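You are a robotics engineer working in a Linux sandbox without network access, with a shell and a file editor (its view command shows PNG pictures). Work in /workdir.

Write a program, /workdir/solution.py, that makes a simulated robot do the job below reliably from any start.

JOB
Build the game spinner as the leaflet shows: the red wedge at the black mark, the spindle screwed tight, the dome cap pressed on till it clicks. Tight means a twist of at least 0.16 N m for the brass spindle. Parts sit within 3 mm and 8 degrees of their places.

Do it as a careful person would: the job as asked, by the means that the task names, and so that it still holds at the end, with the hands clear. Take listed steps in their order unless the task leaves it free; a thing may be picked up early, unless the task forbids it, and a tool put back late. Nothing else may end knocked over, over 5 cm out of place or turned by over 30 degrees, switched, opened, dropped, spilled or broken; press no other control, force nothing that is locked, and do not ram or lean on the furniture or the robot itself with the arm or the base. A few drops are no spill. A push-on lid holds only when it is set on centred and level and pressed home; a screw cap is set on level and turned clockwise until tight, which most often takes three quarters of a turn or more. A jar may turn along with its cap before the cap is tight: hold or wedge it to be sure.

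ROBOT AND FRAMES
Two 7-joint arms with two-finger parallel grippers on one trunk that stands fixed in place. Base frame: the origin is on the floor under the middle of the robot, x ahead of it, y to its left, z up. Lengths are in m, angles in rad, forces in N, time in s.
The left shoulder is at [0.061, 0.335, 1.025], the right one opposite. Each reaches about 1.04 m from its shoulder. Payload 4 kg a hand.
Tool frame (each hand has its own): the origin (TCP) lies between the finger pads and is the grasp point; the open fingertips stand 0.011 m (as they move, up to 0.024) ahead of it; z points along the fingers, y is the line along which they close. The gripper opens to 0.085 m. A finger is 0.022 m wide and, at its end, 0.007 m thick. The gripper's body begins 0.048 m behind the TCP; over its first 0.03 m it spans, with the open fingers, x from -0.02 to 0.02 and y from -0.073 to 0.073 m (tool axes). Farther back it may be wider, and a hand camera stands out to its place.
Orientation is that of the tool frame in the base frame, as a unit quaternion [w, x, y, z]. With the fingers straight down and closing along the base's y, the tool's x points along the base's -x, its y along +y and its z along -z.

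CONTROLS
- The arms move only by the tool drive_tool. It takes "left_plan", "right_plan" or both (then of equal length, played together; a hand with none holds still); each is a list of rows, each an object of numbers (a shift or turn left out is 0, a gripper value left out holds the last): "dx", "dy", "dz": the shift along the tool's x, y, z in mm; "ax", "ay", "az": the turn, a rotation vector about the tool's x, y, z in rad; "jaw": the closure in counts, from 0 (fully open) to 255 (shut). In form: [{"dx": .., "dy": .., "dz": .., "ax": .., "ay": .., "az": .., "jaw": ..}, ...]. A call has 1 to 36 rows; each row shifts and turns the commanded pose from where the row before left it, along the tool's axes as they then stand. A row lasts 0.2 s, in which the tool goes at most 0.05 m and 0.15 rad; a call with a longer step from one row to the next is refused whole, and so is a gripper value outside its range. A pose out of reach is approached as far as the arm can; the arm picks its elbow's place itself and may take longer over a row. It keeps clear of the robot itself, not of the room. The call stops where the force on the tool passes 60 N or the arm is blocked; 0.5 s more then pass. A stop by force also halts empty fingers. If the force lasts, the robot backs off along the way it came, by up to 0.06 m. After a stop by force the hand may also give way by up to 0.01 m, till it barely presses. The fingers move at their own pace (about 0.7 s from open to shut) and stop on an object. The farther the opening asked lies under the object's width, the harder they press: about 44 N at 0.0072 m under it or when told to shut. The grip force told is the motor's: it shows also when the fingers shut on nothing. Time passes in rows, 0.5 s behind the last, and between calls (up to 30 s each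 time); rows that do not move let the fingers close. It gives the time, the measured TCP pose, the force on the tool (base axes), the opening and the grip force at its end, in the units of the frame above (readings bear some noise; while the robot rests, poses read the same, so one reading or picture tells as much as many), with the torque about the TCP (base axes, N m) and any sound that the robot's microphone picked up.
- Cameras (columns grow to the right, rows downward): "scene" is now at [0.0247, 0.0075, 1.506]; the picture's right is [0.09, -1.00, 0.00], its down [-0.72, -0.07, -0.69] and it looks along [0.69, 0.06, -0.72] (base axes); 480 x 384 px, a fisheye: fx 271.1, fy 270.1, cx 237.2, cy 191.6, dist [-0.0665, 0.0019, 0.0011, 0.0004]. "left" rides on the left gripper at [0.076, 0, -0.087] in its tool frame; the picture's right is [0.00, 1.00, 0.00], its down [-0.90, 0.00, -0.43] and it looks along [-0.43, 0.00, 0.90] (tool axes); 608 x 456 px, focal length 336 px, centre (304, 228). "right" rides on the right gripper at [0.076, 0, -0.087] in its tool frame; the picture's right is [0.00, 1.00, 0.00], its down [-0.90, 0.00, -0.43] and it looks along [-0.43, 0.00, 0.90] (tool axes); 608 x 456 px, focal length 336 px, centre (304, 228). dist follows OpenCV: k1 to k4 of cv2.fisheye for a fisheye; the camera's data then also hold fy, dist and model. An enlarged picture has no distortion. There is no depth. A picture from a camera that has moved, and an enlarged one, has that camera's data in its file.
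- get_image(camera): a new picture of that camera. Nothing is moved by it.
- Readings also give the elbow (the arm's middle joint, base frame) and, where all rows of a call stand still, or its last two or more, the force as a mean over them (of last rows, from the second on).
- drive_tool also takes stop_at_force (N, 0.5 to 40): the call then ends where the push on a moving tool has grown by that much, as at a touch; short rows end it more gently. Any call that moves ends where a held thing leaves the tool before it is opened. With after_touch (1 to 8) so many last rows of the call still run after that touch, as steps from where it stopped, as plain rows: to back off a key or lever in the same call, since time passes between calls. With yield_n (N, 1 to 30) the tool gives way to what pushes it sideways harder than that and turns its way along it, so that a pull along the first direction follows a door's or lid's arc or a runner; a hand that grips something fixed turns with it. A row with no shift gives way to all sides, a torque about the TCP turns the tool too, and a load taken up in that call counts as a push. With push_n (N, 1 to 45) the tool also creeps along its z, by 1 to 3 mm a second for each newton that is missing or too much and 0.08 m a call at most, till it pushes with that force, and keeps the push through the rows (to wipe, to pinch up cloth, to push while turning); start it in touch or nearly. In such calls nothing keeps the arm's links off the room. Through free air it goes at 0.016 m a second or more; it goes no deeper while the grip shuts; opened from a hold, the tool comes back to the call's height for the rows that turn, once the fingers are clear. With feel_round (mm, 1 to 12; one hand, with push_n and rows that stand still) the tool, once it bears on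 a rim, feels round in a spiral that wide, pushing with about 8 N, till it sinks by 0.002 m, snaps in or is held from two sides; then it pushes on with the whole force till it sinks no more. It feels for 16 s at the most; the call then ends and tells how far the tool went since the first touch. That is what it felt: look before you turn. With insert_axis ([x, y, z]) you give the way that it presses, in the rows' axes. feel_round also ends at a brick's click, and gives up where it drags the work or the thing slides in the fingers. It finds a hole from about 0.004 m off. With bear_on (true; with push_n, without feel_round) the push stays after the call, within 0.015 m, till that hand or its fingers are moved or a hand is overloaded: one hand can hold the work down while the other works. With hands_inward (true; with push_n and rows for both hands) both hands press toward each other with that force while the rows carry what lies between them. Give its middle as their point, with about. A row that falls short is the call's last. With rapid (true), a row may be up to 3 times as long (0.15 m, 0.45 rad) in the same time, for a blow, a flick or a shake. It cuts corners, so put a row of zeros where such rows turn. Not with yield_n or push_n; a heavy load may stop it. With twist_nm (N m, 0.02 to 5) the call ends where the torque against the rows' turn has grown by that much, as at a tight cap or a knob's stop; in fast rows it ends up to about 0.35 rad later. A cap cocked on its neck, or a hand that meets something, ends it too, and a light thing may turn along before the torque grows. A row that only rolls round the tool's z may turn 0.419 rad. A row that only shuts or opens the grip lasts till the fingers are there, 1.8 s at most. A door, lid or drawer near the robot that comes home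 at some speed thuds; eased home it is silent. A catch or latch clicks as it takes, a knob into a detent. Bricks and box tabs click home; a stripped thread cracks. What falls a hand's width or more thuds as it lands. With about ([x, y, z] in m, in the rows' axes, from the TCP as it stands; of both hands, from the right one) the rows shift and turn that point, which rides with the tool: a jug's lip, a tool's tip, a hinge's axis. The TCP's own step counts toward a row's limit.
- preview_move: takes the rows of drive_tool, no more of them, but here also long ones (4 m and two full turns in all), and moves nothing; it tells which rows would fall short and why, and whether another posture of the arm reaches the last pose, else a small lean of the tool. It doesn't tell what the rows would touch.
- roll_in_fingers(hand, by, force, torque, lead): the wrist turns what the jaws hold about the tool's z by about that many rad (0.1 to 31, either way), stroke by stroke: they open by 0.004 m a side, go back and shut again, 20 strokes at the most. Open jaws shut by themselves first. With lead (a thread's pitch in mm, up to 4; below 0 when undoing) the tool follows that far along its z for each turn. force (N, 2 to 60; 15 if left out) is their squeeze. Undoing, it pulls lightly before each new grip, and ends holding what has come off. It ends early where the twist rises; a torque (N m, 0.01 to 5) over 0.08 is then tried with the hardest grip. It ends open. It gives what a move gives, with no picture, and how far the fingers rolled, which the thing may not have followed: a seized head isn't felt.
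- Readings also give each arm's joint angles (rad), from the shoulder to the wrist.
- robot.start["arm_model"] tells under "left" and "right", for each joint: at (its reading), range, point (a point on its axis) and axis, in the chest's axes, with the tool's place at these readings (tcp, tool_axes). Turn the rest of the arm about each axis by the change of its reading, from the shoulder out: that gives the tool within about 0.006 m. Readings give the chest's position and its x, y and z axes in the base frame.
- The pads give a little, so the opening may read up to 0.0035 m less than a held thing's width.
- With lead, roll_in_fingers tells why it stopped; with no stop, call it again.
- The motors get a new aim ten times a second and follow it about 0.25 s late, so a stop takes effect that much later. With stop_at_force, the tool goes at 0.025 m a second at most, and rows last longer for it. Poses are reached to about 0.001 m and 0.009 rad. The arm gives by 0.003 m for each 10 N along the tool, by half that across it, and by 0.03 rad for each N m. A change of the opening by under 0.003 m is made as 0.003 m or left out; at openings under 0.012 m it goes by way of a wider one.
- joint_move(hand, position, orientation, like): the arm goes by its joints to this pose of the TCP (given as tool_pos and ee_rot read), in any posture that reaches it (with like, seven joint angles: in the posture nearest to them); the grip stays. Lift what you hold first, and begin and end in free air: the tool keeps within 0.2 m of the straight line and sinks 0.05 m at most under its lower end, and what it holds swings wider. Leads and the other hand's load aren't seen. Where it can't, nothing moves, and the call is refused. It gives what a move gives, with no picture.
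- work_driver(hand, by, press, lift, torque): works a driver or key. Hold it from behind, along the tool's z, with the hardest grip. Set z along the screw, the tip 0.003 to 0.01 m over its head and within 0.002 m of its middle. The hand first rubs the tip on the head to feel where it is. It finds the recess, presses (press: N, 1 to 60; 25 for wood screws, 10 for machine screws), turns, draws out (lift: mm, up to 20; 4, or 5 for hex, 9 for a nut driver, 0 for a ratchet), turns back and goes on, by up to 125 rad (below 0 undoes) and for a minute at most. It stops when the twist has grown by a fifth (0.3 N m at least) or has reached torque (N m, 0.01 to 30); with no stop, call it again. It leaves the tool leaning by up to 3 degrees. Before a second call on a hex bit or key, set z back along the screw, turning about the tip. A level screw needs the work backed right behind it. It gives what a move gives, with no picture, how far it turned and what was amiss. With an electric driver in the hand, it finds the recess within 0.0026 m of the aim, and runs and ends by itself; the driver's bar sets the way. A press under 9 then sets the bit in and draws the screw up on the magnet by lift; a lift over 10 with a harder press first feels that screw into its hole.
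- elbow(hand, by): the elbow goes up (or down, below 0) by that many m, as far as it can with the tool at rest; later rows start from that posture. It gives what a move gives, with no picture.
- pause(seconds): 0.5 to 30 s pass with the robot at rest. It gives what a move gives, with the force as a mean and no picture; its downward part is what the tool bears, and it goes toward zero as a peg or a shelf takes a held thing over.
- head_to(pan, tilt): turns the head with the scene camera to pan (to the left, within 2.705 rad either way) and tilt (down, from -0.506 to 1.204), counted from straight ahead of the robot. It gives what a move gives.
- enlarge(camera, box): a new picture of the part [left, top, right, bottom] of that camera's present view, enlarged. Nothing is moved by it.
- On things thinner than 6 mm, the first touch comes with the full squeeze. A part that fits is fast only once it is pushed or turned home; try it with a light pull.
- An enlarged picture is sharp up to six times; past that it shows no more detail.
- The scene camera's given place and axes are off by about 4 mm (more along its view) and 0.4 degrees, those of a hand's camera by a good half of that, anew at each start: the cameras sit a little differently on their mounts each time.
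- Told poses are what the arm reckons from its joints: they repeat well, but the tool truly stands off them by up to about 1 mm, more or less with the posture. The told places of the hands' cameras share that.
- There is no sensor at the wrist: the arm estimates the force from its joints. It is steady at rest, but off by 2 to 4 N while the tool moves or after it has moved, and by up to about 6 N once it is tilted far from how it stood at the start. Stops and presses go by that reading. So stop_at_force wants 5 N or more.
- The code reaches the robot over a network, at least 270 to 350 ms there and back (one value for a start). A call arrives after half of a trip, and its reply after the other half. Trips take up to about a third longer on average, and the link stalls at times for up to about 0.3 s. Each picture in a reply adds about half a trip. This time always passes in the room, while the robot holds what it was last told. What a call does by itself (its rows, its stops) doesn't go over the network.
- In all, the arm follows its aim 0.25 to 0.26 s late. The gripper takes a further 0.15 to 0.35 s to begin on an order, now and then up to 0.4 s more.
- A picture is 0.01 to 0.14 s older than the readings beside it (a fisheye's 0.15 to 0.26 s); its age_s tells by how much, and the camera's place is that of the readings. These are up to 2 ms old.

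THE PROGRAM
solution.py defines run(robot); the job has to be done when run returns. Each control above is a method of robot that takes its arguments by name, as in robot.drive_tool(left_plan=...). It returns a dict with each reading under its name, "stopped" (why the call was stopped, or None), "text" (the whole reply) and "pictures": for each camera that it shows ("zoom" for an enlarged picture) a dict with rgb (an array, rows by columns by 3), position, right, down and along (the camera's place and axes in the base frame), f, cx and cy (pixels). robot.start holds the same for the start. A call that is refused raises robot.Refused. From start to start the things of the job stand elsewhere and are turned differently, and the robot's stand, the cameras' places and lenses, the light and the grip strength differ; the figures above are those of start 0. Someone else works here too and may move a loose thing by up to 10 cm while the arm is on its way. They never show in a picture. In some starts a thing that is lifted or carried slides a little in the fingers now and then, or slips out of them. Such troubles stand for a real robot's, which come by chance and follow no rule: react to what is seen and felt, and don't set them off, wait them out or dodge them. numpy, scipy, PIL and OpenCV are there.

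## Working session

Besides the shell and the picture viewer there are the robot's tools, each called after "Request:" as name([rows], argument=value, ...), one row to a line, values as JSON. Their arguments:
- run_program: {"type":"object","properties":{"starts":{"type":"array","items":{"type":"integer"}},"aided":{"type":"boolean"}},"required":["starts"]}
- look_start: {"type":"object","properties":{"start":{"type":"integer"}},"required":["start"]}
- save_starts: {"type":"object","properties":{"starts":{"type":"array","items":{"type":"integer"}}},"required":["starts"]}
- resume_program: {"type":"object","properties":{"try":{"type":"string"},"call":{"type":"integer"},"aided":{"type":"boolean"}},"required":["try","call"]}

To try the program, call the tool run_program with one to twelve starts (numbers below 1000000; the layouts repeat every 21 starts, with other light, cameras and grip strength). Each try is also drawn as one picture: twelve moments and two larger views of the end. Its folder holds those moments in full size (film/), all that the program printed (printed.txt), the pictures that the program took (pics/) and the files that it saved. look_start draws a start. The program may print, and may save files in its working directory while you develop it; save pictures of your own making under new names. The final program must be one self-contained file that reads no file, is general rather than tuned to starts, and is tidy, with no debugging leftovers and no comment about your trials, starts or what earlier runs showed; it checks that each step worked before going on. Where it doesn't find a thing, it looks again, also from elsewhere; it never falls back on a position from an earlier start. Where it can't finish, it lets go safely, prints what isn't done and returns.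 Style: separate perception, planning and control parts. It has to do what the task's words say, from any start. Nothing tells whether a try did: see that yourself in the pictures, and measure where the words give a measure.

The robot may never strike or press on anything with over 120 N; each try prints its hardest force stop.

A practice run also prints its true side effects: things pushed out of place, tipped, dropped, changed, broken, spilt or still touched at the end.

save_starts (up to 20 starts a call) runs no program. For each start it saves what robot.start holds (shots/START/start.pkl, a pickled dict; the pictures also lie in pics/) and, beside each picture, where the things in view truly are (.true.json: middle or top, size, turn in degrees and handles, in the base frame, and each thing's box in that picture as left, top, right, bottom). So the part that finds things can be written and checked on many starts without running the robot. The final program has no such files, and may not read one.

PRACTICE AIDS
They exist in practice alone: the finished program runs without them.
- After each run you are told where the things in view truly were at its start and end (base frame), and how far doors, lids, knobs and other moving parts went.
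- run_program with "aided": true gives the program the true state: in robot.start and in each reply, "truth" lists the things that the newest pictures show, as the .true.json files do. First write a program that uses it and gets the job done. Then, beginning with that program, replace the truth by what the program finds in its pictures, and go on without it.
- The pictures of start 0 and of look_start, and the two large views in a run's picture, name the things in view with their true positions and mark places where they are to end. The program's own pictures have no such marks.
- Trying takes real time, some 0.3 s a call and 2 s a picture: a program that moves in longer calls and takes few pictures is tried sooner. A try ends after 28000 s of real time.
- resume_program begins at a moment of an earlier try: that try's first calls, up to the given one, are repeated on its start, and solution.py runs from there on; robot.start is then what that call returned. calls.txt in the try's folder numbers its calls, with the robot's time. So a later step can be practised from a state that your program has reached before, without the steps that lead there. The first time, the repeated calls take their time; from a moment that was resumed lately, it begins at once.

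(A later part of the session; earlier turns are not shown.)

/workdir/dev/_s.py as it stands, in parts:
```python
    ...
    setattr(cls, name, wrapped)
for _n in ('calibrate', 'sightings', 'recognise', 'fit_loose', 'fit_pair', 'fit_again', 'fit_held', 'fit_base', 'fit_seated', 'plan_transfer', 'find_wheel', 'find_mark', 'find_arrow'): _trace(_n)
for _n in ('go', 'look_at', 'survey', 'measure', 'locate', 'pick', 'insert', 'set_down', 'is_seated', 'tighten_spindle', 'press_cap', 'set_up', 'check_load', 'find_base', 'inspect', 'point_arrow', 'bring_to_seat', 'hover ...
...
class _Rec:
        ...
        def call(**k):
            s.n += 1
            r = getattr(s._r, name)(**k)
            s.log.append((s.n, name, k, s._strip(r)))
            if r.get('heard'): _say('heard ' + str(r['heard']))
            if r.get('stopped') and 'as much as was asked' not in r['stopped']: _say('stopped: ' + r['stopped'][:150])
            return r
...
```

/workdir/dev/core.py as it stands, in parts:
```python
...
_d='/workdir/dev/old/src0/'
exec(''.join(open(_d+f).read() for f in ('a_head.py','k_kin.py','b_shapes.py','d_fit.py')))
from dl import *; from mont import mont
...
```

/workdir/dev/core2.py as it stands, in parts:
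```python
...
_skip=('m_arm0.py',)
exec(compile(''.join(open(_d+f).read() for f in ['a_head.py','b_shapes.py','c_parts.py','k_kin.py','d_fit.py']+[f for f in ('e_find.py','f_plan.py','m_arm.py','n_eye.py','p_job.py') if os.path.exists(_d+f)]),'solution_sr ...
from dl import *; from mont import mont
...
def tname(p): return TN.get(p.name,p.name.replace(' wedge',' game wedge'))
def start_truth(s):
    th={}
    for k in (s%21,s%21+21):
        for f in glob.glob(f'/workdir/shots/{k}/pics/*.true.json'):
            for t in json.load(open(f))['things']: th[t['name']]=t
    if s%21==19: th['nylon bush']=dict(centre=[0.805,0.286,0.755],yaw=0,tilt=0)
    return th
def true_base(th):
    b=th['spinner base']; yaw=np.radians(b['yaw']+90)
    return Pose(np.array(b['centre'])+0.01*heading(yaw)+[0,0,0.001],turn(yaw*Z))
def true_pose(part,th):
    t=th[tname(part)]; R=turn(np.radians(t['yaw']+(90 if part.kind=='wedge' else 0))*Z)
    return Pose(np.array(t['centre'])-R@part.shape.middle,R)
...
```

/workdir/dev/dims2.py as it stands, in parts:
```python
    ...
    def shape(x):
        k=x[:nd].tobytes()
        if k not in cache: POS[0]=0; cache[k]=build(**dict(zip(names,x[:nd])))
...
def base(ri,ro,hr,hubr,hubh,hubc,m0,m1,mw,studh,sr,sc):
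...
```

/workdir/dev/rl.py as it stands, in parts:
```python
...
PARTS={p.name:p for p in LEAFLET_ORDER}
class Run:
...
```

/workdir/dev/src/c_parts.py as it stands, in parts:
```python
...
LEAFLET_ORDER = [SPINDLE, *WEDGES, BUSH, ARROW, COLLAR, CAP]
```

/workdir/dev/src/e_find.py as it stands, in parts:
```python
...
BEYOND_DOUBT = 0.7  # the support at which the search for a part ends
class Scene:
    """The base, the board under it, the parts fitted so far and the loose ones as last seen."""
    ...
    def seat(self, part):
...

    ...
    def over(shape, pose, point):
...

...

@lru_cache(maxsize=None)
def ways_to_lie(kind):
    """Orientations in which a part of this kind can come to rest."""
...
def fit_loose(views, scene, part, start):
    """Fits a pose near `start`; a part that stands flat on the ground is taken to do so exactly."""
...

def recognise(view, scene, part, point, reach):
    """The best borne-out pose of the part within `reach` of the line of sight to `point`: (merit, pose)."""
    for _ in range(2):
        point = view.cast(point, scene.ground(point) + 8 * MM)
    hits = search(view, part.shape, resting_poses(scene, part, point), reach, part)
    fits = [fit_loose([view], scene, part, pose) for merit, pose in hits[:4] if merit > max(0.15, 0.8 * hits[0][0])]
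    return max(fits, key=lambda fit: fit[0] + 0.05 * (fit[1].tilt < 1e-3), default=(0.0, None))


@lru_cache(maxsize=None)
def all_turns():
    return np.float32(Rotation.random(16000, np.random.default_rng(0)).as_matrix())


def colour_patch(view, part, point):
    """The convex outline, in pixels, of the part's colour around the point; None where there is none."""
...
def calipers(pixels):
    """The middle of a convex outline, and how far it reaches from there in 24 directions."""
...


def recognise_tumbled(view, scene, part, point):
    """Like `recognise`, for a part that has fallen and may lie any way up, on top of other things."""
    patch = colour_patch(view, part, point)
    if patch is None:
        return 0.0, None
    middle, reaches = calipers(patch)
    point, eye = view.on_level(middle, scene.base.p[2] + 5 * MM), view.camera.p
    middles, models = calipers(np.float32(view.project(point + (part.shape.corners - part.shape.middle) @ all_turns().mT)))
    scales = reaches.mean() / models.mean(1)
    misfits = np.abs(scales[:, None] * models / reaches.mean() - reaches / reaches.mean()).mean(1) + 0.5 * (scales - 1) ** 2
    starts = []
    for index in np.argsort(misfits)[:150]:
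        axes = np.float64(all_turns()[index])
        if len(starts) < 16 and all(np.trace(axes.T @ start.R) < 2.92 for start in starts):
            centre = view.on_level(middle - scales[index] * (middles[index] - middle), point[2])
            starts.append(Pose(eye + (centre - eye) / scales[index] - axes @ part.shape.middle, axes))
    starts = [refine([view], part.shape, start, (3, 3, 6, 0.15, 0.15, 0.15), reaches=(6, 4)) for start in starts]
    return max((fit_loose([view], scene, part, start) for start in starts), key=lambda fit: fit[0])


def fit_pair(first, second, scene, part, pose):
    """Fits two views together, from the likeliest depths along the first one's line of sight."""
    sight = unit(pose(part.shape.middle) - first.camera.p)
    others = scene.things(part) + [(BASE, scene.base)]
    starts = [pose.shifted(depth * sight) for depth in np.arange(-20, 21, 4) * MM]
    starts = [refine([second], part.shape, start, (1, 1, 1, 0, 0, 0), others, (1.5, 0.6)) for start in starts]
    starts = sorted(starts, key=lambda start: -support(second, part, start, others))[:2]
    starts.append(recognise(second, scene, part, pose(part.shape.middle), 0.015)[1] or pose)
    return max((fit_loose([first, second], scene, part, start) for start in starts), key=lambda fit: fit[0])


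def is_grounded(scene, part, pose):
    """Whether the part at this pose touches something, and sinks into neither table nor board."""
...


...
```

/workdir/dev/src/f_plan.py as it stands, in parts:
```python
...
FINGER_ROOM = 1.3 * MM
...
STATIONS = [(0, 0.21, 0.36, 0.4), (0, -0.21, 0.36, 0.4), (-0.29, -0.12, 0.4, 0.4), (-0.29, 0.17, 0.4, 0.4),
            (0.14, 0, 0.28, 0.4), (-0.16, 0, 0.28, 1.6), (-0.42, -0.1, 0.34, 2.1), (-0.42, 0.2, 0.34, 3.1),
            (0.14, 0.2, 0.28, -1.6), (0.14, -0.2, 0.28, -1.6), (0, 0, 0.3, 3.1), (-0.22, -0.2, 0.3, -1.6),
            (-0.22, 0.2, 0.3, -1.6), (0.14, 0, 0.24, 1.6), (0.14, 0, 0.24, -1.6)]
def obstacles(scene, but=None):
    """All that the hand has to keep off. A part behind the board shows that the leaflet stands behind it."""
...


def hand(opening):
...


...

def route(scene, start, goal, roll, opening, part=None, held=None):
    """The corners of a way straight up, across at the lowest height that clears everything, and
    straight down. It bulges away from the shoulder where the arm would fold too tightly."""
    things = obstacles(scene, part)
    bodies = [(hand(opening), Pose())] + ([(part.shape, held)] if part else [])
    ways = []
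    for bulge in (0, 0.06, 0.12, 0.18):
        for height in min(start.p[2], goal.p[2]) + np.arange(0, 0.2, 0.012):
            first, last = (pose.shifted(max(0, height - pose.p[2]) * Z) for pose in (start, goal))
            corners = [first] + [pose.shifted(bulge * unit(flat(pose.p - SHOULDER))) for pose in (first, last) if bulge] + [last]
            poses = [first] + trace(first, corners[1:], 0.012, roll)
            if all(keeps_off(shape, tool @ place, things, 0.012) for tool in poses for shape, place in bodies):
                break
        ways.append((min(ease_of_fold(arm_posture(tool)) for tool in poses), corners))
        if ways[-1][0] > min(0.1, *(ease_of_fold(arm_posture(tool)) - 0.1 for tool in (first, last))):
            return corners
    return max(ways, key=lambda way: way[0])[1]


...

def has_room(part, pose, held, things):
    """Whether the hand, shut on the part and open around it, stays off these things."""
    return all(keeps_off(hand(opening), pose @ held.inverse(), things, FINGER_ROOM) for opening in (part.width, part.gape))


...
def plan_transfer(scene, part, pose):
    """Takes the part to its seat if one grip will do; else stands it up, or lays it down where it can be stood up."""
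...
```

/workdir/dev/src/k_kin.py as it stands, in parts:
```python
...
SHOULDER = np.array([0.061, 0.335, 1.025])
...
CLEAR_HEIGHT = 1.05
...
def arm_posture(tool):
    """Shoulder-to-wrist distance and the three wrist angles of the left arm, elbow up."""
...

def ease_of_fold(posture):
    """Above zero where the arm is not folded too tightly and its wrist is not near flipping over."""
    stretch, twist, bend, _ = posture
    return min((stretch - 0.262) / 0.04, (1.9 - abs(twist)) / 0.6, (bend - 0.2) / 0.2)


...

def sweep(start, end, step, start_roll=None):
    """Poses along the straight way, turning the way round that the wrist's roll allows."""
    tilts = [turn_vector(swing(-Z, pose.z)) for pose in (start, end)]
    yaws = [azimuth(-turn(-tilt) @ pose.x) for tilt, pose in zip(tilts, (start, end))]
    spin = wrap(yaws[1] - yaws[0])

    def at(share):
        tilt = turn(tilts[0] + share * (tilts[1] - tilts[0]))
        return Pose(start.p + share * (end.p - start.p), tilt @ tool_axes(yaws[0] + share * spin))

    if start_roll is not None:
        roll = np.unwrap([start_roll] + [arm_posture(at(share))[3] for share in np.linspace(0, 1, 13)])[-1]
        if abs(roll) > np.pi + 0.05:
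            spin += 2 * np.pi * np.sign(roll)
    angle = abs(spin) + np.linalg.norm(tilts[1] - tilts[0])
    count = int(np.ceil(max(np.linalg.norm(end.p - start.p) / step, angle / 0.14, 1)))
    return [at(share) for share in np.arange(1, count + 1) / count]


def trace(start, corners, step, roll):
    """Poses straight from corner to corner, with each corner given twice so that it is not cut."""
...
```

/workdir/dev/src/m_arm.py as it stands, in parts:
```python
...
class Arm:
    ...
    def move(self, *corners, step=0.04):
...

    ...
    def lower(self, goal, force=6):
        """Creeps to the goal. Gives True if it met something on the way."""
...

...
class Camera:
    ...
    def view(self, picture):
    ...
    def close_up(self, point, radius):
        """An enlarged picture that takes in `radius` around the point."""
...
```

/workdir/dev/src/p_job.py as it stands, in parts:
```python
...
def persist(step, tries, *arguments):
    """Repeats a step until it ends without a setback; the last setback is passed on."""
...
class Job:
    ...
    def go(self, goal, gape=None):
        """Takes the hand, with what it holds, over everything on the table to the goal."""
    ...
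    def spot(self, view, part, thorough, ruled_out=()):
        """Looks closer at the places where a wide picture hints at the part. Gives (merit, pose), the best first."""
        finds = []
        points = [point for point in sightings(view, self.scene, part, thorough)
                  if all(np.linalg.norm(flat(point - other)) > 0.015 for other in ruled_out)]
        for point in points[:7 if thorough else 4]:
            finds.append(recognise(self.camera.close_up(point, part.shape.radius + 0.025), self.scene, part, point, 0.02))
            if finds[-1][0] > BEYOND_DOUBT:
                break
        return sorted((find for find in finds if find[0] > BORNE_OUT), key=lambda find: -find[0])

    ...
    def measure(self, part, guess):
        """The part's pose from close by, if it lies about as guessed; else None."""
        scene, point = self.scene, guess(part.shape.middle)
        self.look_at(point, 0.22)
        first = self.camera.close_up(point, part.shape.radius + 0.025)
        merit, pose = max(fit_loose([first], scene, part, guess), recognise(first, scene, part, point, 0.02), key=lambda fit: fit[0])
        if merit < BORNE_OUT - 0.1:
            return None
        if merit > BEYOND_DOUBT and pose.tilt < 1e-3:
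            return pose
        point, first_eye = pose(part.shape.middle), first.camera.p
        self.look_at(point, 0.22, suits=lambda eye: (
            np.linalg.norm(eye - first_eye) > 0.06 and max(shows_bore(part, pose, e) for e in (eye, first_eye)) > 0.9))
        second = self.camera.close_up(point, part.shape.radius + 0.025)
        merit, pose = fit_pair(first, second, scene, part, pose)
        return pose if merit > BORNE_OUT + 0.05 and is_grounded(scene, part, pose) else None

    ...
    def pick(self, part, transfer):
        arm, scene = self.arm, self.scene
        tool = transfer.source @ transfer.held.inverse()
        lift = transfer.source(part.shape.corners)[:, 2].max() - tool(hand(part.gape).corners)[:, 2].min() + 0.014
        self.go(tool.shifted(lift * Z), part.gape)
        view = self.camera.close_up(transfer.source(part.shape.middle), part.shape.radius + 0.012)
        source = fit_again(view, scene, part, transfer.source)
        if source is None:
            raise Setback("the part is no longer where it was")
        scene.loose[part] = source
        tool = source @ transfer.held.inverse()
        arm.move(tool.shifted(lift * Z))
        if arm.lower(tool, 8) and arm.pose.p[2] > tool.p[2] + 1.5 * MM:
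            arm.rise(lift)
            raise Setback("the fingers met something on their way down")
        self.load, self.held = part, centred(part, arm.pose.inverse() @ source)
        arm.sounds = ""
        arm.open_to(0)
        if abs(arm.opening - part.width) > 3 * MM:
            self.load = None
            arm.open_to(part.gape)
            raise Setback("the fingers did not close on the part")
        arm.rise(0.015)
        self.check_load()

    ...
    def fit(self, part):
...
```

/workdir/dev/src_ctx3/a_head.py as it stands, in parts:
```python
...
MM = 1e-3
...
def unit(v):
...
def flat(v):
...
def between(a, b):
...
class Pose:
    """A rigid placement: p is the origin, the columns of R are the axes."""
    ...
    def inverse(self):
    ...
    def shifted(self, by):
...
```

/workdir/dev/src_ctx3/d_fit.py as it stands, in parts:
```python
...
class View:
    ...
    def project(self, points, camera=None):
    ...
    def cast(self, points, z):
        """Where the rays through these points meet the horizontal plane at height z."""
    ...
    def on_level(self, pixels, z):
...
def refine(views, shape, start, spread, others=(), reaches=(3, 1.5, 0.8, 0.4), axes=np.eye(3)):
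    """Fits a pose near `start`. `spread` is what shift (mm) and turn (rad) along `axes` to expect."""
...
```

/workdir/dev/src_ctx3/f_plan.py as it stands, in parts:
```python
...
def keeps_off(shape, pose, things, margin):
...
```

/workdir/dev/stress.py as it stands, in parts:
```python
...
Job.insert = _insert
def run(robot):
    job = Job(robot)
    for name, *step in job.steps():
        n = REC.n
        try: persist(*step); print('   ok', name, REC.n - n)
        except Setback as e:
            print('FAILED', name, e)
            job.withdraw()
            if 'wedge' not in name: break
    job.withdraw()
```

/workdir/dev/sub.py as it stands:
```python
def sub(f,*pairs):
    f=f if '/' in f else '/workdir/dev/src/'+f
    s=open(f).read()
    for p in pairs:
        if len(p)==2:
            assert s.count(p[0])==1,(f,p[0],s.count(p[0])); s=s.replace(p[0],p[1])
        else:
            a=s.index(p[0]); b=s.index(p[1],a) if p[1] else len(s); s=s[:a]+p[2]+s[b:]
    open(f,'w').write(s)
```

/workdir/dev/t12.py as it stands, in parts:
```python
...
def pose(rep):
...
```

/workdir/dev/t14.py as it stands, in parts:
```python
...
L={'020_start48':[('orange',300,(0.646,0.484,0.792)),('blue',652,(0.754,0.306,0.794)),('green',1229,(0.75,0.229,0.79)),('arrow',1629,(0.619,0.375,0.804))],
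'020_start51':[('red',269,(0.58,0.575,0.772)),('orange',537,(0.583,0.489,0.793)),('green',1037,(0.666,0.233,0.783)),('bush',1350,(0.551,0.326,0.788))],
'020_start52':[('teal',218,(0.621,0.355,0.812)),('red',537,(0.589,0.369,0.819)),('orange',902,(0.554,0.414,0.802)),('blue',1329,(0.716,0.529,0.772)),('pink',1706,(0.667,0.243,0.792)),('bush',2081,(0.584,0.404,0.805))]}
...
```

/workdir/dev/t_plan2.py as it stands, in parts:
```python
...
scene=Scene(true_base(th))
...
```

View /workdir/dev/m.png

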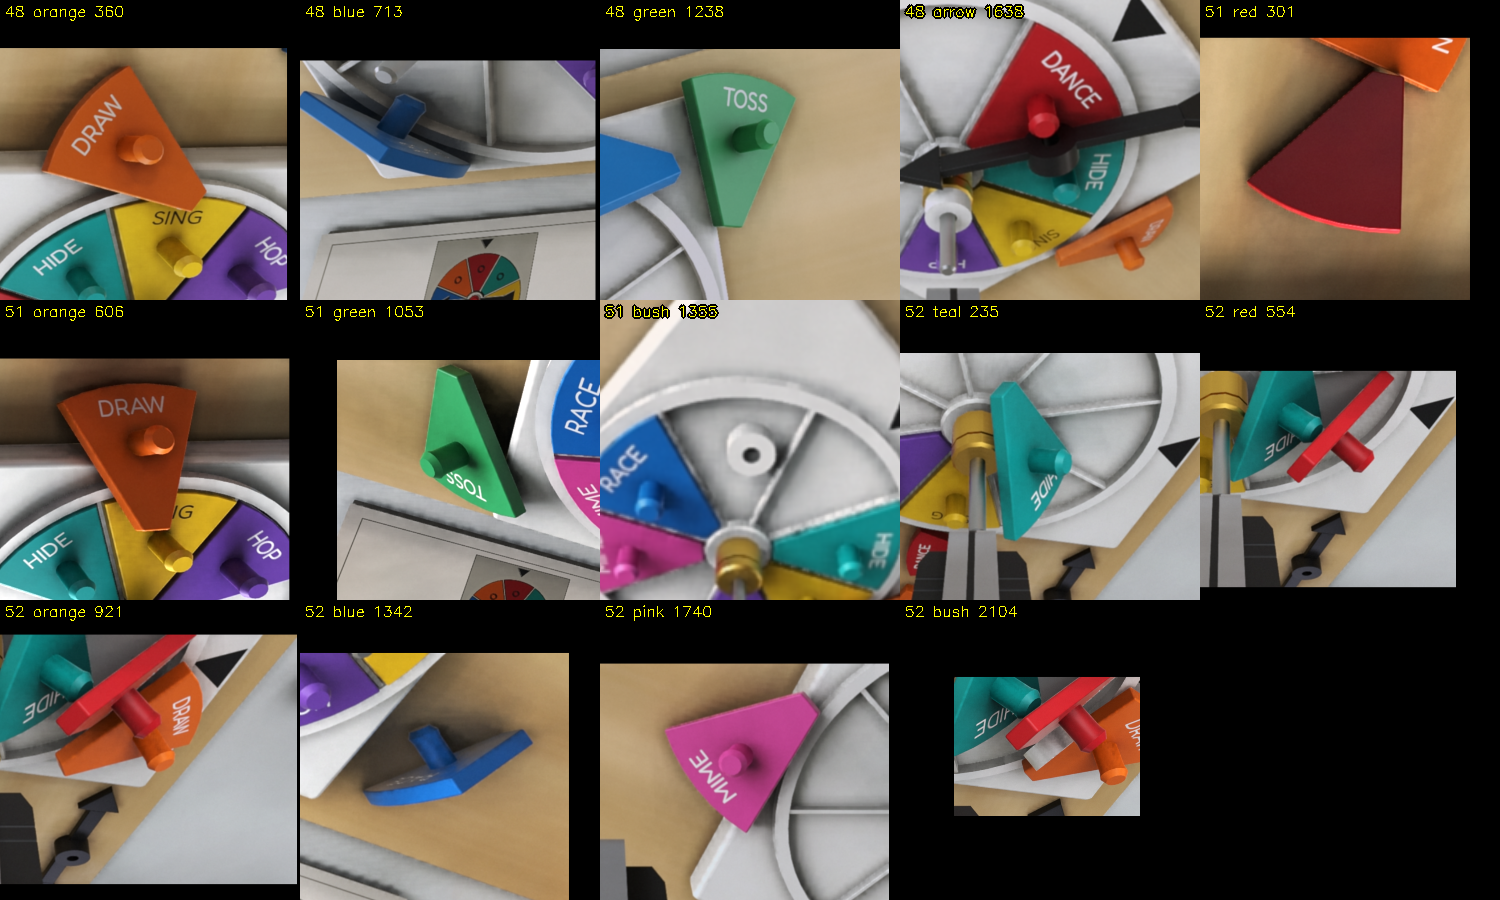

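```bash
cd /workdir/dev; cat > _e.py <<'EOF'
from sub import sub
sub('e_find.py',
('''def all_turns():
    return np.float32(Rotation.random(16000, np.random.default_rng(0)).as_matrix())
''','''def ways_to_lean():
    """Orientations from flat to a little past standing on edge."""
    turns = np.float32(Rotation.random(16000, np.random.default_rng(0)).as_matrix())
    return turns[turns[:, 2, 2] > -0.25]
'''),
('def recognise_tumbled(view, scene, part, point):','def fit_pair','''def leaning_poses(view, part, patch, height):
    """Poses, about that high, in which the part would have the outline of the patch."""
    middle, reaches = calipers(patch)
    corners = (part.shape.corners - part.shape.middle) @ np.swapaxes(ways_to_lean(), 1, 2)
    middles, models = calipers(np.float32(view.project(view.on_level(middle, height) + corners)))
    scales = reaches.mean() / models.mean(1)
    misfits = np.abs(scales[:, None] * models - reaches).mean(1) / reaches.mean() + 0.5 * (scales - 1) ** 2
    poses = []
    for index in np.argsort(misfits)[:150]:
        axes = np.float64(ways_to_lean()[index])
        if len(poses) < 12 and all(np.trace(axes.T @ pose.R) < 2.92 for pose in poses):
            sight = view.on_level(middle - scales[index] * (middles[index] - middle), height) - view.camera.p
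            poses.append(Pose(view.camera.p + sight / scales[index] - axes @ part.shape.middle, axes))
    return poses


def recognise_fallen(view, scene, part, point):
    """Like `recognise`, but allows that a wedge or the arrow leans on something."""
    fits = [recognise(view, scene, part, point, 0.02)]
    patch = None if part.is_round or fits[0][0] > BEYOND_DOUBT else colour_patch(view, part, point)
    for start in () if patch is None else leaning_poses(view, part, patch, scene.base.p[2] + 5 * MM):
        start = refine([view], part.shape, start, (3, 3, 6, 0.15, 0.15, 0.15), reaches=(6, 4))
        fits.append(fit_loose([view], scene, part, start))
    return max(fits, key=lambda fit: fit[0])


'''),
('recognise(second, scene, part, pose(part.shape.middle), 0.015)[1]','recognise_fallen(second, scene, part, pose(part.shape.middle))[1]'),
)
EOF
python3 _e.py; sed -i 's/recognise_tumbled/recognise_fallen/' t15.py; python3 t15.py; python3 -c "import numpy; print(numpy.__version__)"
```

```text
48 orange 0.09/16/70 0.61/4/27 0.27/21/40 0.03/186/98 0.75/5/26 0.81/4/26 1.2s
48 blue 0.55/35/46 0.36/43/53 0.27/36/47 0.43/32/67 0.22/22/0 0.19/38/50 0.9s
48 green 0.72/0/24 0.22/31/84 0.26/16/0 0.78/1/23 0.44/13/24 0.69/15/23 0.34/120/21 1.1s
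48 arrow 0.66/1/89 0.60/1/89 0.23/27/29 0.23/16/4 1.0s
51 red 0.72/20/46 0.69/19/48 0.26/24/72 1.2s
51 orange 0.19/96/26 0.52/21/39 0.39/74/33 0.32/37/32 0.16/21/38 0.86/2/36 0.37/18/44 1.5s
51 green 0.67/4/31 0.80/3/32 0.06/255/97 0.43/2/37 0.71/4/31 0.61/11/31 0.32/6/38 1.0s
52 teal 0.83/4/61 0.82/5/61 0.77/6/62 0.31/7/79 0.94/23/117 0.8s
52 red 0.68/3/52 0.66/3/52 0.53/13/52 0.62/5/51 0.47/3/51 0.62/7/51 1.1s
52 orange 0.89/16/19 0.77/15/19 0.85/17/19 0.80/17/19 0.00/55/0 0.61/17/20 1.2s
52 blue 0.15/30/55 0.11/17/52 0.17/14/63 0.23/8/69 0.15/10/54 0.59/19/46 0.24/14/51 1.1s
52 pink 0.67/1/25 0.22/4/71 0.57/0/26 0.86/2/24 0.20/59/101 0.00/26/0 0.10/121/61 0.50/57/23 1.0s
2.3.5
```

View /workdir/dev/m.png

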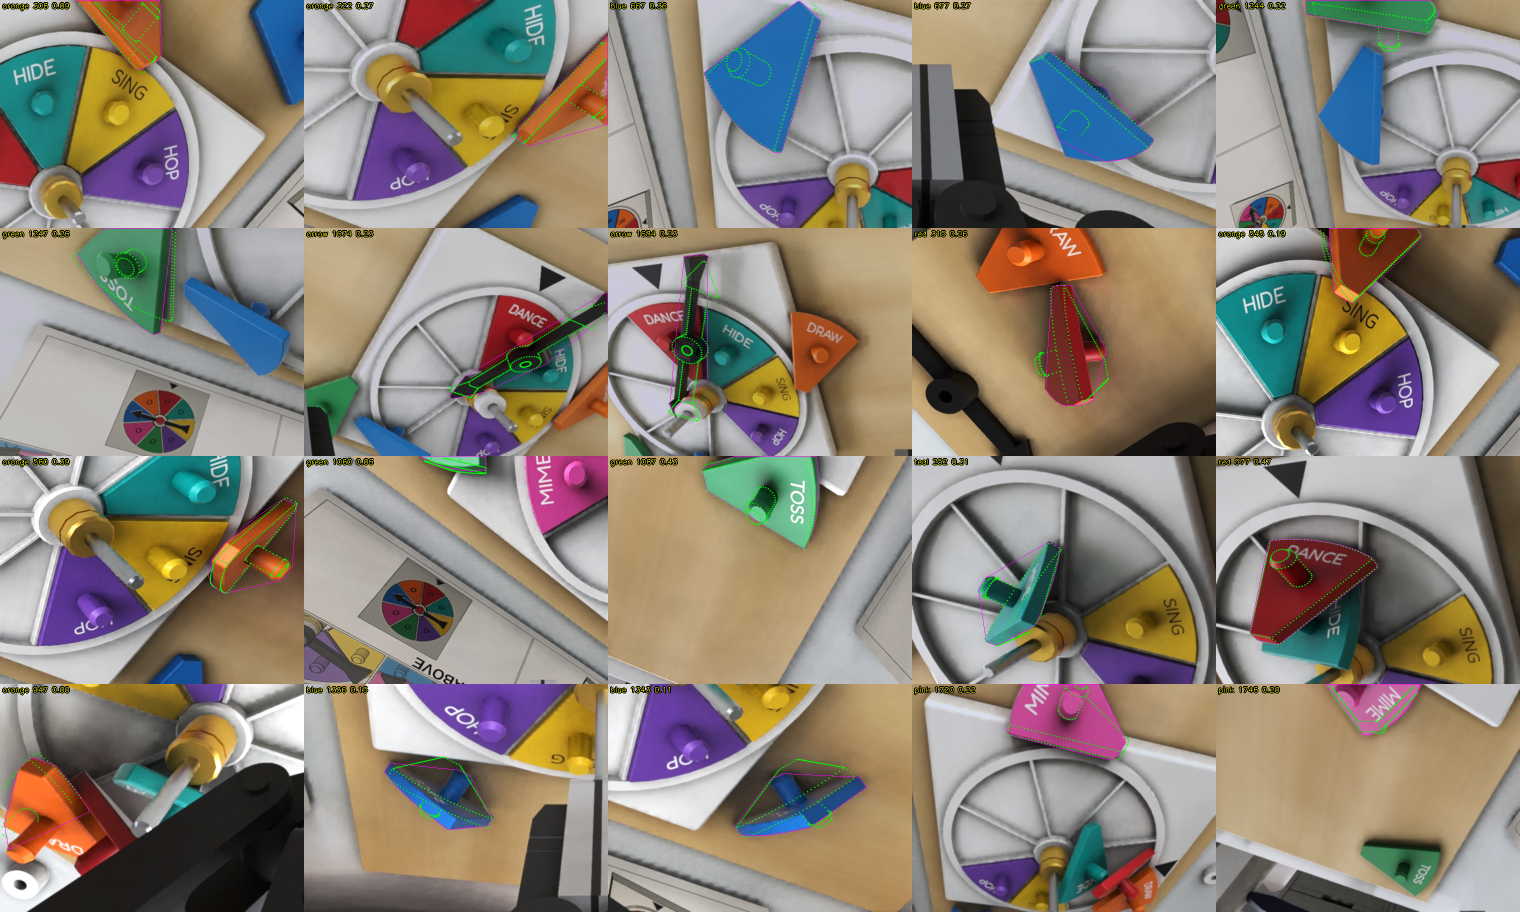

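```bash
cd /workdir/runs; for r in 020_start48 020_start51 020_start52; do echo $r; grep -e DROPPED -e '====' $r*/events.txt | grep -B1 DROPPED | grep -v '^--' | paste - - | sed 's/  */ /g' | awk '{print $3,$4,$8,$9,$10,$11}' | head -8; done; grep -h -B3 -A1 'not in the fingers' 018_start47/events.txt 018_start59/events.txt 014*/events.txt | cut -c1-200 | head -30
```

```text
020_start48
purple wedge P([674. 416.1 837.5] z[0.02
yellow wedge P([653.3 311.4 871.6] z[-0.
teal wedge P([669.4 224.4 887.2] z[-0.01
red wedge P([654. 362.4 836.2] z[
orange wedge P([683.8 393.9 872.2] z[-0.
blue wedge P([669. 393.5 873.2] z[
pink wedge P([616.6 251.2 835.2] z[0.
green wedge P([681.9 269.1 836. ]
020_start51
purple wedge P([613.7 496.6 835.7] z[-0.01
yellow wedge P([563.4 254.1 872.1] z[-0.
teal wedge P([605.5 333.5 871.8] z[
red wedge P([550.7 414.2 835.1] z[-0.
orange wedge P([586.3 436.6 870.8] z[-0.01
blue wedge P([709.2 388.1 871.7] z[-0.01
pink wedge P([551.3 260.5 834.9] z[
green wedge P([617.3 250.7 835.2] z[-0.
020_start52
purple wedge P([664.4 483.7 837.2] z[0.
yellow wedge P([626.7 287. 872.1] z[-0.
teal wedge P([657.1 291.7 871.3] z[-0.01
red wedge P([657.8 367.9 835.7] z[-0.
orange wedge P([637.8 442.6 872.8] z[0.
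blue wedge P([663. 491. 873.3] z[
pink wedge P([618.2 297.2 835.7] z[-0.
green wedge P([660.1 330.3 833.2] z[-0.01
  69   lower [] -> False tool P([436.1 131.3 776.5] z[-0.02 -0.71 -0.7 ] y85.0) open 39.1
  71   pick ['spindle'] -> None tool P([436.1 131.  791.8] z[-0.02 -0.71 -0.7 ] y85.1) open 26.9
  72 stopped: stopped in row 4 (left hand): the held thing left the tool; the commanded pose is now the measured one
  72 !! insert: the part is not in the fingers
  72 ==== spindle
--
  69   lower [] -> False tool P([456.5 178.1 777.4] z[ 0.24  0.56 -0.79] y-109.8) open 39.1
  71   pick ['spindle'] -> None tool P([456.3 178.1 792.8] z[ 0.24  0.57 -0.79] y-109.9) open 27.0
  73 stopped: stopped in row 18 (left hand): the held thing left the tool; the commanded pose is now the measured one
  73 !! insert: the part is not in the fingers
  73 ==== spindle
--
 140   lower [] -> False tool P([684.9 541.7 794.8] z[-0. -0. -1.] y-179.9) open 26.5
 142   pick ['red wedge'] -> None tool P([685.  541.7 810.2] z[ 0.  0. -1.] y-179.9) open 14.0
 144 stopped: stopped in row 4 (left hand): the held thing left the tool; the commanded pose is now the measured one
 144 !! insert: the part is not in the fingers
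 146     fit_loose ['red wedge'] -> (0.052, P([623.6 516.7 760.1] z[0. 0. 1.] y1.7)) (0.1s)
```

```bash
cd /workdir/dev; cat > _e.py <<'EOF'
from sub import sub
sub('k_kin.py',
('def ease_of_fold(posture):','def sweep','''def ease_of_passing(tool):
    """Above zero where the arm is neither folded nor stretched too far, and its wrist is not near flipping over."""
    stretch, twist, bend, _ = arm_posture(tool)
    return min((stretch - 0.262) / 0.04, (0.722 - stretch) / 0.02, (1.9 - abs(twist)) / 0.6,
               (bend - 0.2) / 0.2, (1.98 - bend) / 0.15)


def ease_of_reach(tool):
    """Above zero where the arm holds this pose; 1 where it is well away from every limit."""
    return min(ease_of_passing(tool), (2.98 - abs(arm_posture(tool)[3])) / 0.6, 1.0)


'''))
sub('f_plan.py',
('def route(scene','@lru_cache(maxsize=None)\ndef holds','''def crossings(start, goal, laden):
    """Ways across at one height, as corners, the most welcome first: straight, bulging away from the
    shoulder, or with a step aside. With a load, a low way counts for more than a short one."""
    aside, options = unit(np.cross(Z, goal.p - start.p)), []
    for rise in np.arange(0, 0.2, 0.006 if laden else 0.012):
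        first, last = (pose.shifted(max(0, min(start.p[2], goal.p[2]) + rise - pose.p[2]) * Z) for pose in (start, goal))
        options.append((rise, [first, last]))
        for by in (0.06, 0.12, 0.18):
            bulge = [pose.shifted(by * unit(flat(pose.p - SHOULDER))) for pose in (first, last)]
            options.append((rise + (0.3 if laden else 4) * by, [first, *bulge, last]))
        for by in (0.07, -0.07, 0.12, -0.12) if laden else ():
            options.append((rise + 0.15 * abs(by), [first, last.shifted(by * aside), last]))
    return [corners for _, corners in sorted(options, key=lambda option: option[0])]


def route(scene, start, goal, roll, opening, part=None, held=None):
    """The corners of a way that goes straight up, across clear of everything, and straight down."""
    things = obstacles(scene, part)
    bodies = ([(part.shape, held)] if part else []) + [(hand(opening), Pose())]
    best_ease, best = -np.inf, [pose.shifted((CLEAR_HEIGHT - pose.p[2]) * Z) for pose in (start, goal)]
    for corners in crossings(start, goal, part is not None):
        poses = corners[:1] + trace(corners[0], corners[1:], 0.012, roll)
        eases = [ease_of_passing(tool) for tool in poses]
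        if min(eases) > best_ease and all(
                keeps_off(shape, tool @ place, things, 0.012) for shape, place in bodies for tool in poses[::-1]):
            best_ease, best = min(eases), corners
            if best_ease > min(0.1, eases[0] - 0.1, eases[-1] - 0.1):
                break
    return best


'''),
('''def has_room(part, pose, held, things):
    """Whether the hand, shut on the part and open around it, stays off these things."""
    return all(keeps_off(hand(opening), pose @ held.inverse(), things, FINGER_ROOM) for opening in (part.width, part.gape))
''','''def backed_off(tool, by):
    """The tool raised by that much along the steepest line that keeps the pads in their planes."""
    line = Z - tool.y[2] * tool.y
    return tool.shifted(by * line / max(line[2], 0.3))


def has_room(part, pose, held, things):
    """Whether the hand, shut on the part and open on its way there and back, stays off these things."""
    tool = pose @ held.inverse()
    return all(keeps_off(hand(opening), backed_off(tool, by), things, FINGER_ROOM)
               for opening, by in ((part.width, 0), (part.gape, 0), (part.gape, 0.012), (part.gape, 0.026)))
'''))
sub('p_job.py',
('''        self.go(tool.shifted(lift * Z), part.gape)
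        view = self.camera.close_up(transfer''','''        self.go(backed_off(tool, lift), part.gape)
        view = self.camera.close_up(transfer'''),
('''        arm.move(tool.shifted(lift * Z))
        if arm.lower(tool, 8) and arm.pose.p[2] > tool.p[2] + 1.5 * MM:
            arm.rise(lift)
''','''        arm.move(backed_off(tool, lift))
        if arm.lower(tool, 8) and arm.pose.p[2] > tool.p[2] + 1.5 * MM:
            arm.move(backed_off(tool, lift), step=0.01)
'''),
('''            finds.append(recognise(self.camera.close_up(point, part.shape.radius + 0.025), self.scene, part, point, 0.02))
''','''            close_up = self.camera.close_up(point, part.shape.radius + (0.025 if part.is_round else 0.04))
            finds.append((recognise_fallen if thorough else recognise)(close_up, self.scene, part, point))
'''),
('recognise(first, scene, part, point, 0.02)','recognise_fallen(first, scene, part, point)'),
)
sub('e_find.py',
('def recognise(view, scene, part, point, reach):','def recognise(view, scene, part, point, reach=0.02):'),
('fits = [recognise(view, scene, part, point, 0.02)]','fits = [recognise(view, scene, part, point)]'),
('''        fits.append(fit_loose([view], scene, part, start))
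    return max(fits, key=lambda fit: fit[0])
''','''        fits.append(fit_loose([view], scene, part, start))
    return max(fits, key=lambda fit: fit[0])
'''))
EOF
python3 _e.py; grep -n ease_of_fold src/*.py *.py | head; cat t_plan.py t_plan2.py | head -70
```

```text
_e.py:3:('def ease_of_fold(posture):','def sweep','''def ease_of_passing(tool):
from core2 import *
import time,pickle
def tpose(part,th):
    t=th[tname(part)]
    if t['tilt']==0 or not part.is_round: return true_pose(part,th)
    return None
for s in range(21):
    th=start_truth(s); scene=Scene(true_base(th))
    for p in LEAFLET_ORDER:
        if tname(p) in th and tpose(p,th): scene.loose[p]=tpose(p,th)
    o=[]; T=time.time()
    for p in LEAFLET_ORDER:
        if p in scene.loose:
            tr=plan_transfer(scene,p,scene.loose[p])
            if tr is None: o.append(p.name[:4]+' NONE')
            else:
                a=tr.source@tr.held.inverse(); b=tr.goal@tr.held.inverse()
                o.append('%s %s%d/%d'%(p.name[:2],'' if tr.seating else '!',np.degrees(between(a.z,-Z)).round(),np.degrees(between(b.z,-Z)).round()))
            del scene.loose[p]
        scene.fitted.append(p)
    print(s,' '.join(o),round(time.time()-T,1))
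from core2 import *
import time,pickle
th=start_truth(11); 
def desc(tr):
    if tr is None: return 'NONE'
    a=tr.source@tr.held.inverse(); b=tr.goal@tr.held.inverse()
    return '%s%d/%d'%('S' if tr.seating else ('U' if tr.goal.tilt<0.1 else 'L'),np.degrees(between(a.z,-Z)).round(),np.degrees(between(b.z,-Z)).round())
scene=Scene(true_base(th))
for p in WEDGES+[ARROW]: scene.loose[p]=true_pose(p,th)
for xy in ((0.3,0.12),(0.32,0.35),(0.42,0.2),(0.5,0.4),(0.52,0.1),(0.4,0.6)):
    o=[];T=time.time()
    for az in range(0,360,45):
        pose=scene.resting(SPINDLE,turn(np.radians(az)*Z)@turn(np.pi/2*Y),np.array([*xy,0.75]))
        tr=plan_transfer(scene,SPINDLE,pose); o.append(desc(tr))
    print(xy,o,round((time.time()-T)/8,1))
print(tr.held.p*1e3,tr.held(SPINDLE.grip_point)*1e3)
scene.fitted=[SPINDLE]
for part,R,x in ((COLLAR,turn(np.pi/2*Y),-0.1697),(CAP,turn(np.pi*Y),-0.3),(CAP,turn(np.pi/2*Y),-0.3),(CAP,turn(np.pi/2*X),-0.3),(BUSH,turn(np.pi/2*X),-0.3),(BUSH,turn(-0.77*Y),-0.172),(BUSH,turn(0.68*Y),0.143)):
    T=time.time(); pose=scene.resting(part,scene.board.R@R,scene.board([x,0,0])); scene.loose[part]=pose
    tr=plan_transfer(scene,part,pose); del scene.loose[part]
    print(part.name,desc(tr),tr and tr.held(part.grip_point)*1e3,round(time.time()-T,1))
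```

```bash
cd /workdir/dev; cat > t16.py <<'EOF'
from core2 import *
import time
H=[]
for s in range(0,21,2):
    th=start_truth(s); scene=Scene(true_base(th))
    for p in LEAFLET_ORDER:
        t=th.get(tname(p))
        if t and (t['tilt']==0 or not p.is_round): scene.loose[p]=true_pose(p,th)
    o=[]; T=0
    for p in LEAFLET_ORDER:
        if p in scene.loose:
            tr=plan_transfer(scene,p,scene.loose[p])
            if tr is None: o.append(p.name[:4]+' NONE')
            else:
                a=(tr.source@tr.held.inverse()).shifted(0.015*Z); b=(tr.goal@tr.held.inverse()).shifted((p.entry-p.seat.p[2]-p.travel+0.01)*Z)
                t=time.time(); c=route(scene,a,b,arm_posture(a)[3],p.width,p,tr.held); T=max(T,time.time()-t)
                o.append('%s %s%d:%d'%(p.name[:2],'' if tr.seating else '!',((c[0]@tr.held).p[2]-scene.base.p[2])*1e3,len(c)))
            del scene.loose[p]
        scene.fitted.append(p)
    print(s,' '.join(o),round(T,1),flush=True)
EOF
python3 t16.py & python3 t_plan2.py > o1.txt; wait; cat o1.txt
```

```text
0 sp 34:2 pu 45:2 ye 45:3 te 51:3 re 45:2 or 45:3 bl 45:3 pi 45:2 gr 45:2 ar 87:2 co 88:2 do 88:2 1.7
2 pu 45:2 ye 45:3 te 51:3 re 45:2 or 45:3 bl 45:3 pi 45:2 gr 45:2 bu 88:2 ar 87:2 co 87:2 do 88:2 1.7
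4 pu 45:2 ye 45:3 te 45:3 re 45:2 or 45:3 bl 45:3 pi 45:2 gr 45:2 bu 88:2 ar 87:2 co 88:2 do 88:2 1.7
6 pu 45:2 ye 45:3 te 51:3 re 45:2 or 45:3 bl 45:3 pi 45:2 gr 45:2 bu 88:2 ar 87:2 co 87:2 do 87:2 1.8
8 pu 45:2 ye 45:3 te 51:3 re 45:2 or 45:3 bl 45:3 pi 45:2 gr 45:2 ar 87:2 co 88:2 do 88:2 1.7
10 pu 45:2 ye 45:3 te 45:3 re 45:2 or 45:3 bl 51:3 pi 45:2 gr 45:2 bu 88:2 ar 87:2 co 88:2 do 88:2 1.8
12 pu 45:2 ye 45:3 te 45:3 re 45:2 or 45:3 bl 51:3 pi 45:2 gr 45:2 ar 87:2 co 87:2 do 88:2 1.7
14 pu 45:2 ye 45:3 te 45:3 re 45:2 or 45:3 bl 45:3 pi 45:2 gr 45:2 bu 88:2 ar 87:2 co 88:2 do 88:2 1.4
16 pu 45:2 ye 45:3 te 45:3 re 45:2 or 45:3 bl 45:3 pi 45:2 gr 45:2 bu 88:2 ar 87:2 do 88:2 1.6
18 pu 45:2 ye 45:3 te 51:3 re 45:2 or 45:3 bl 45:3 pi 45:2 gr 45:2 bu 87:2 ar 87:2 co 88:2 do 88:2 1.6
20 pu 45:2 ye 45:3 te 45:3 re 45:2 or 45:3 bl 45:3 pi 45:2 gr 45:2 bu 88:2 ar 87:2 co 88:2 do 87:2 1.5
(0.3, 0.12) ['S38/52', 'S38/52', 'S40/52', 'L0/0', 'S40/52', 'S38/52', 'S38/52', 'S38/52'] 1.3
(0.32, 0.35) ['S38/52', 'S38/52', 'S38/52', 'U33/60', 'L15/0', 'L15/0', 'S38/52', 'S38/52'] 2.0
(0.42, 0.2) ['S38/52', 'S38/52', 'S38/52', 'U33/60', 'U33/60', 'S38/52', 'S38/52', 'S38/52'] 1.6
(0.5, 0.4) ['S38/52', 'S38/52', 'S38/52', 'S38/52', 'L0/0', 'S40/52', 'S38/52', 'S38/52'] 1.3
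(0.52, 0.1) ['S38/52', 'S38/52', 'S47/45', 'L15/0', 'L0/0', 'L15/0', 'S47/45', 'S38/52'] 2.2
(0.4, 0.6) ['S38/52', 'S38/52', 'S38/52', 'S38/52', 'S40/52', 'L0/0', 'S38/52', 'S38/52'] 1.4
[-9.653  0.    24.779] [ 0.     0.    17.237]
collar L0/47 [ 8.     0.    16.063] 3.4
dome cap L45/45 [ 0.     0.    22.015] 2.0
dome cap S38/52 [ 3.     0.    19.015] 1.3
dome cap S38/52 [ 3.     0.    19.015] 1.1
bush L22/25 [ 0.     0.    18.906] 7.7
bush S23/30 [ 0.     0.    22.906] 2.0
bush L21/17 [-5.5    0.    15.906] 1.0
```

```bash
cd /workdir/dev; cat > t17.py <<'EOF'
from t14 import *
import time
def desc(tr):
    if tr is None: return 'NONE'
    a=tr.source@tr.held.inverse(); b=tr.goal@tr.held.inverse()
    return '%s%d/%d yz%.2f'%('S' if tr.seating else ('U' if tr.goal.tilt<0.1 else 'L'),np.degrees(between(a.z,-Z)).round(),np.degrees(between(b.z,-Z)).round(),a.y[2])
for name,items in L.items():
    r=Run(name)
    for nm,n0,c in items:
        if nm=='bush': continue
        part=PARTS[nm if nm=='arrow' else nm+' wedge']; c=np.array(c); seen=set(); fits=[]
        for cl in r.calls:
            if cl[1]=='recognise' and n0<cl[0]<n0+70:
                a,res=r.call(cl[0],'recognise'); v,sc,_,pt,_=a
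                key=tuple(v.camera.p.round(2))
                if np.linalg.norm(v.cast(c,pt[2])-pt)>0.03 or key in seen: continue
                seen.add(key); m,p=recognise_fallen(v,sc,part,pt); fits.append((m,p,v,sc))
                if len(fits)>=7: break
        fits.sort(key=lambda f:-f[0]); (m,p,v,sc),(m2,p2,v2,_)=fits[:2]
        t=time.time(); m,p=fit_pair(v,v2,sc,part,p); t1=time.time()-t; t=time.time()
        tr=plan_transfer(sc,part,p)
        print(name[-2:],nm,'%.2f err %d tilt %d'%(m,np.linalg.norm(p(part.shape.middle)-c)*1e3,np.degrees(p.tilt)),is_grounded(sc,part,p),desc(tr),'%.1f %.1f'%(t1,time.time()-t),flush=True)
EOF
python3 t17.py
```

```text
48 orange 0.75 err 4 tilt 26 True S20/7 yz0.02 1.5 0.6
48 blue 0.43 err 35 tilt 46 True U18/38 yz-0.28 1.3 2.1
48 green 0.68 err 0 tilt 24 True S20/7 yz-0.28 1.2 0.4
48 arrow 0.63 err 0 tilt 89 True NONE 1.0 1.6
51 red 0.24 err 18 tilt 46 True S17/30 yz0.09 1.3 1.0
51 orange 0.12 err 0 tilt 35 True S15/21 yz0.01 1.2 1.0
51 green 0.75 err 2 tilt 32 True S19/14 yz0.07 1.2 0.8
52 teal 0.53 err 24 tilt 117 True NONE 1.2 0.4
52 red 0.66 err 3 tilt 52 True S26/30 yz0.26 1.3 0.6
52 orange 0.86 err 17 tilt 20 True S13/7 yz-0.03 1.2 0.4
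52 blue 0.50 err 19 tilt 46 True U6/45 yz-0.10 1.2 2.2
52 pink 0.63 err 1 tilt 24 True S18/7 yz-0.00 1.3 0.7
```

```bash
cd /workdir/dev; cat > _e.py <<'EOF'
from sub import sub
sub('e_find.py',
('''        fits.append(fit_loose([view], scene, part, start))
    return max(fits, key=lambda fit: fit[0])
''','''        merit, pose = fit_loose([view], scene, part, start)
        fits.append((merit * (pose.z[2] > -0.25), pose))
    return max(fits, key=lambda fit: fit[0])
'''))
sub('/workdir/dev/stress.py',("try: persist(*step); print","step[1] = min(step[1], 3)\n        try: persist(*step); print"),
("def run(robot):","del STATIONS[7:]\ndef run(robot):"))
sub('/workdir/dev/devlog.py',("'recognise', 'fit_loose'","'recognise', 'recognise_fallen', 'fit_loose'"))
EOF
python3 _e.py; cat stress.py devlog.py > _s.py; ./mk.sh _s.py
```

```text
(no output)
```

Request:
run_program(starts=[53,54])

```text
start 53: the program ran to its end; ended at 1702 s after 689 calls; force stops 0; side effects: none; picture: runs/021_start53/film.png
truly, at the start (base frame, m): spinner base middle [0.695, 0.37, 0.783], turned -90.0 degrees; red game wedge middle [0.687, 0.542, 0.774], turned -90.0 degrees; teal game wedge middle [0.792, 0.198, 0.774], turned -90.0 degrees; yellow game wedge middle [0.687, 0.102, 0.774], turned -90.0 degrees; purple game wedge middle [0.829, 0.633, 0.774], turned -94.0 degrees; green game wedge middle [0.792, 0.102, 0.774], turned -90.0 degrees; pink game wedge middle [0.687, 0.198, 0.774], turned -90.0 degrees; blue game wedge middle [0.792, 0.542, 0.774], turned -90.0 degrees; orange game wedge middle [0.687, 0.638, 0.774], turned -90.0 degrees; nylon bush middle [0.58, 0.171, 0.766], turned -90.0 degrees; spinner arrow middle [0.58, 0.592, 0.767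], turned -90.0 degrees; top collar middle [0.392, 0.14, 0.754], turned 31.0 degrees; brass spindle middle [0.495, 0.178, 0.763], turned 93.0 degrees; dome cap middle [0.58, 0.079, 0.771], turned -90.0 degrees; spinner board middle [0.69, 0.37, 0.755], turned -90.0 degrees
truly, at the end (base frame, m): spinner base middle [0.695, 0.37, 0.783], turned -90.0 degrees; red game wedge middle [0.647, 0.37, 0.796], turned 90.0 degrees; teal game wedge middle [0.663, 0.411, 0.796], turned 45.0 degrees; yellow game wedge middle [0.705, 0.428, 0.796], turned 0.0 degrees; purple game wedge middle [0.745, 0.411, 0.796], turned -45.0 degrees; green game wedge middle [0.764, 0.37, 0.796], turned -90.0 degrees; pink game wedge middle [0.747, 0.329, 0.796], turned -135.0 degrees; blue game wedge middle [0.704, 0.312, 0.796], turned 180.0 degrees; orange game wedge middle [0.664, 0.329, 0.796], turned 135.0 degrees; spinner arrow middle [0.705, 0.37, 0.831], turned -90.0 degrees; top collar middle [0.705, 0.37, 0.842], turned -164.0 degrees; brass spindle middle [0.705, 0.37, 0.825], turned 90.0 degrees; dome cap middle [0.705, 0.37, 0.86], turned 33.0 degrees; spinner board middle [0.69, 0.37, 0.755], turned -90.0 degrees; spinner leaflet middle [0.984, 0.37, 0.883], turned -90.0 degrees
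   ok park the right arm 1
   ok find the base 13
   ok look over the parts 64
   ok screw in the spindle 34
127 purple wedge insert: the part is not in the fingers
   ok fit the purple wedge 37
166 yellow wedge insert: the part is not in the fingers
   ok fit the yellow wedge 46
209 teal wedge insert: the part is not in the fingers
   ok fit the teal wedge 39
249 red wedge insert: the part is not in the fingers
   ok fit the red wedge 35
284 orange wedge insert: the part is not in the fingers
   ok fit the orange wedge 46
331 blue wedge insert: the part is not in the fingers
   ok fit the blue wedge 52
382 pink wedge insert: the part is not in the fingers
   ok fit the pink wedge 42
423 green wedge insert: the part is not in the fingers
   ok fit the green wedge 36
461 bush insert: the part is not in the fingers
   ok fit the bush 51
512 arrow insert: the part is not in the fingers
   ok fit the arrow 50
562 collar insert: the part is not in the fingers
   ok fit the collar 49
611 dome cap insert: the part is not in the fingers
611 dome cap measure: there is no place to look from
   ok press on the dome cap 89
   ok point the arrow 2
   ok check the spinner 2
cpu 325 s

start 54: the program ran to its end; ended at 1656 s after 640 calls; force stops 0; side effects: none; picture: runs/021_start54/film.png
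truly, at the start (base frame, m): spinner base middle [0.645, 0.37, 0.783], turned -90.0 degrees; red game wedge middle [0.637, 0.542, 0.774], turned -90.0 degrees; teal game wedge middle [0.742, 0.198, 0.774], turned -90.0 degrees; yellow game wedge middle [0.637, 0.102, 0.774], turned -90.0 degrees; purple game wedge middle [0.742, 0.638, 0.774], turned -90.0 degrees; green game wedge middle [0.742, 0.102, 0.774], turned -90.0 degrees; pink game wedge middle [0.637, 0.198, 0.774], turned -90.0 degrees; blue game wedge middle [0.742, 0.542, 0.774], turned -90.0 degrees; orange game wedge middle [0.637, 0.638, 0.774], turned -90.0 degrees; nylon bush middle [0.797, 0.312, 0.761], turned 69.0 degrees; spinner arrow middle [0.53, 0.592, 0.767], turned -90.0 degrees; top collar middle [0.53, 0.125, 0.765], turned -90.0 degrees; brass spindle middle [0.439, 0.245, 0.763], turned 52.0 degrees; dome cap middle [0.344, 0.246, 0.76], turned -112.0 degrees; spinner board middle [0.64, 0.37, 0.755], turned -90.0 degrees
truly, at the end (base frame, m): spinner base middle [0.643, 0.369, 0.783], turned -90.0 degrees; purple game wedge middle [0.695, 0.411, 0.796], turned -45.0 degrees; green game wedge middle [0.711, 0.369, 0.796], turned -90.0 degrees; pink game wedge middle [0.694, 0.329, 0.796], turned -135.0 degrees; blue game wedge middle [0.653, 0.312, 0.796], turned 180.0 degrees; orange game wedge middle [0.612, 0.328, 0.796], turned 135.0 degrees; top collar middle [0.53, 0.125, 0.765], turned -90.0 degrees; dome cap middle [0.344, 0.246, 0.76], turned -112.0 degrees
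   ok park the right arm 1
   ok find the base 13
   ok look over the parts 46
66 spindle pick: the part is no longer where it was
   ok screw in the spindle 44
120 purple wedge insert: the part is not in the fingers
   ok fit the purple wedge 38
158 yellow wedge insert: the part is not in the fingers
   ok fit the yellow wedge 37
194 teal wedge insert: the part is not in the fingers
   ok fit the teal wedge 42
235 red wedge insert: the part is not in the fingers
   ok fit the red wedge 34
269 orange wedge insert: the part is not in the fingers
   ok fit the orange wedge 47
320 blue wedge insert: the part is not in the fingers
   ok fit the blue wedge 47
364 pink wedge insert: the part is not in the fingers
   ok fit the pink wedge 43
407 green wedge insert: the part is not in the fingers
   ok fit the green wedge 44
452 bush insert: the part is not in the fingers
   ok fit the bush 58
510 arrow insert: the part is not in the fingers
576 arrow locate: the arrow was not found
638 arrow locate: the arrow was not found
FAILED fit the arrow the arrow was not found
cpu 435 s
```

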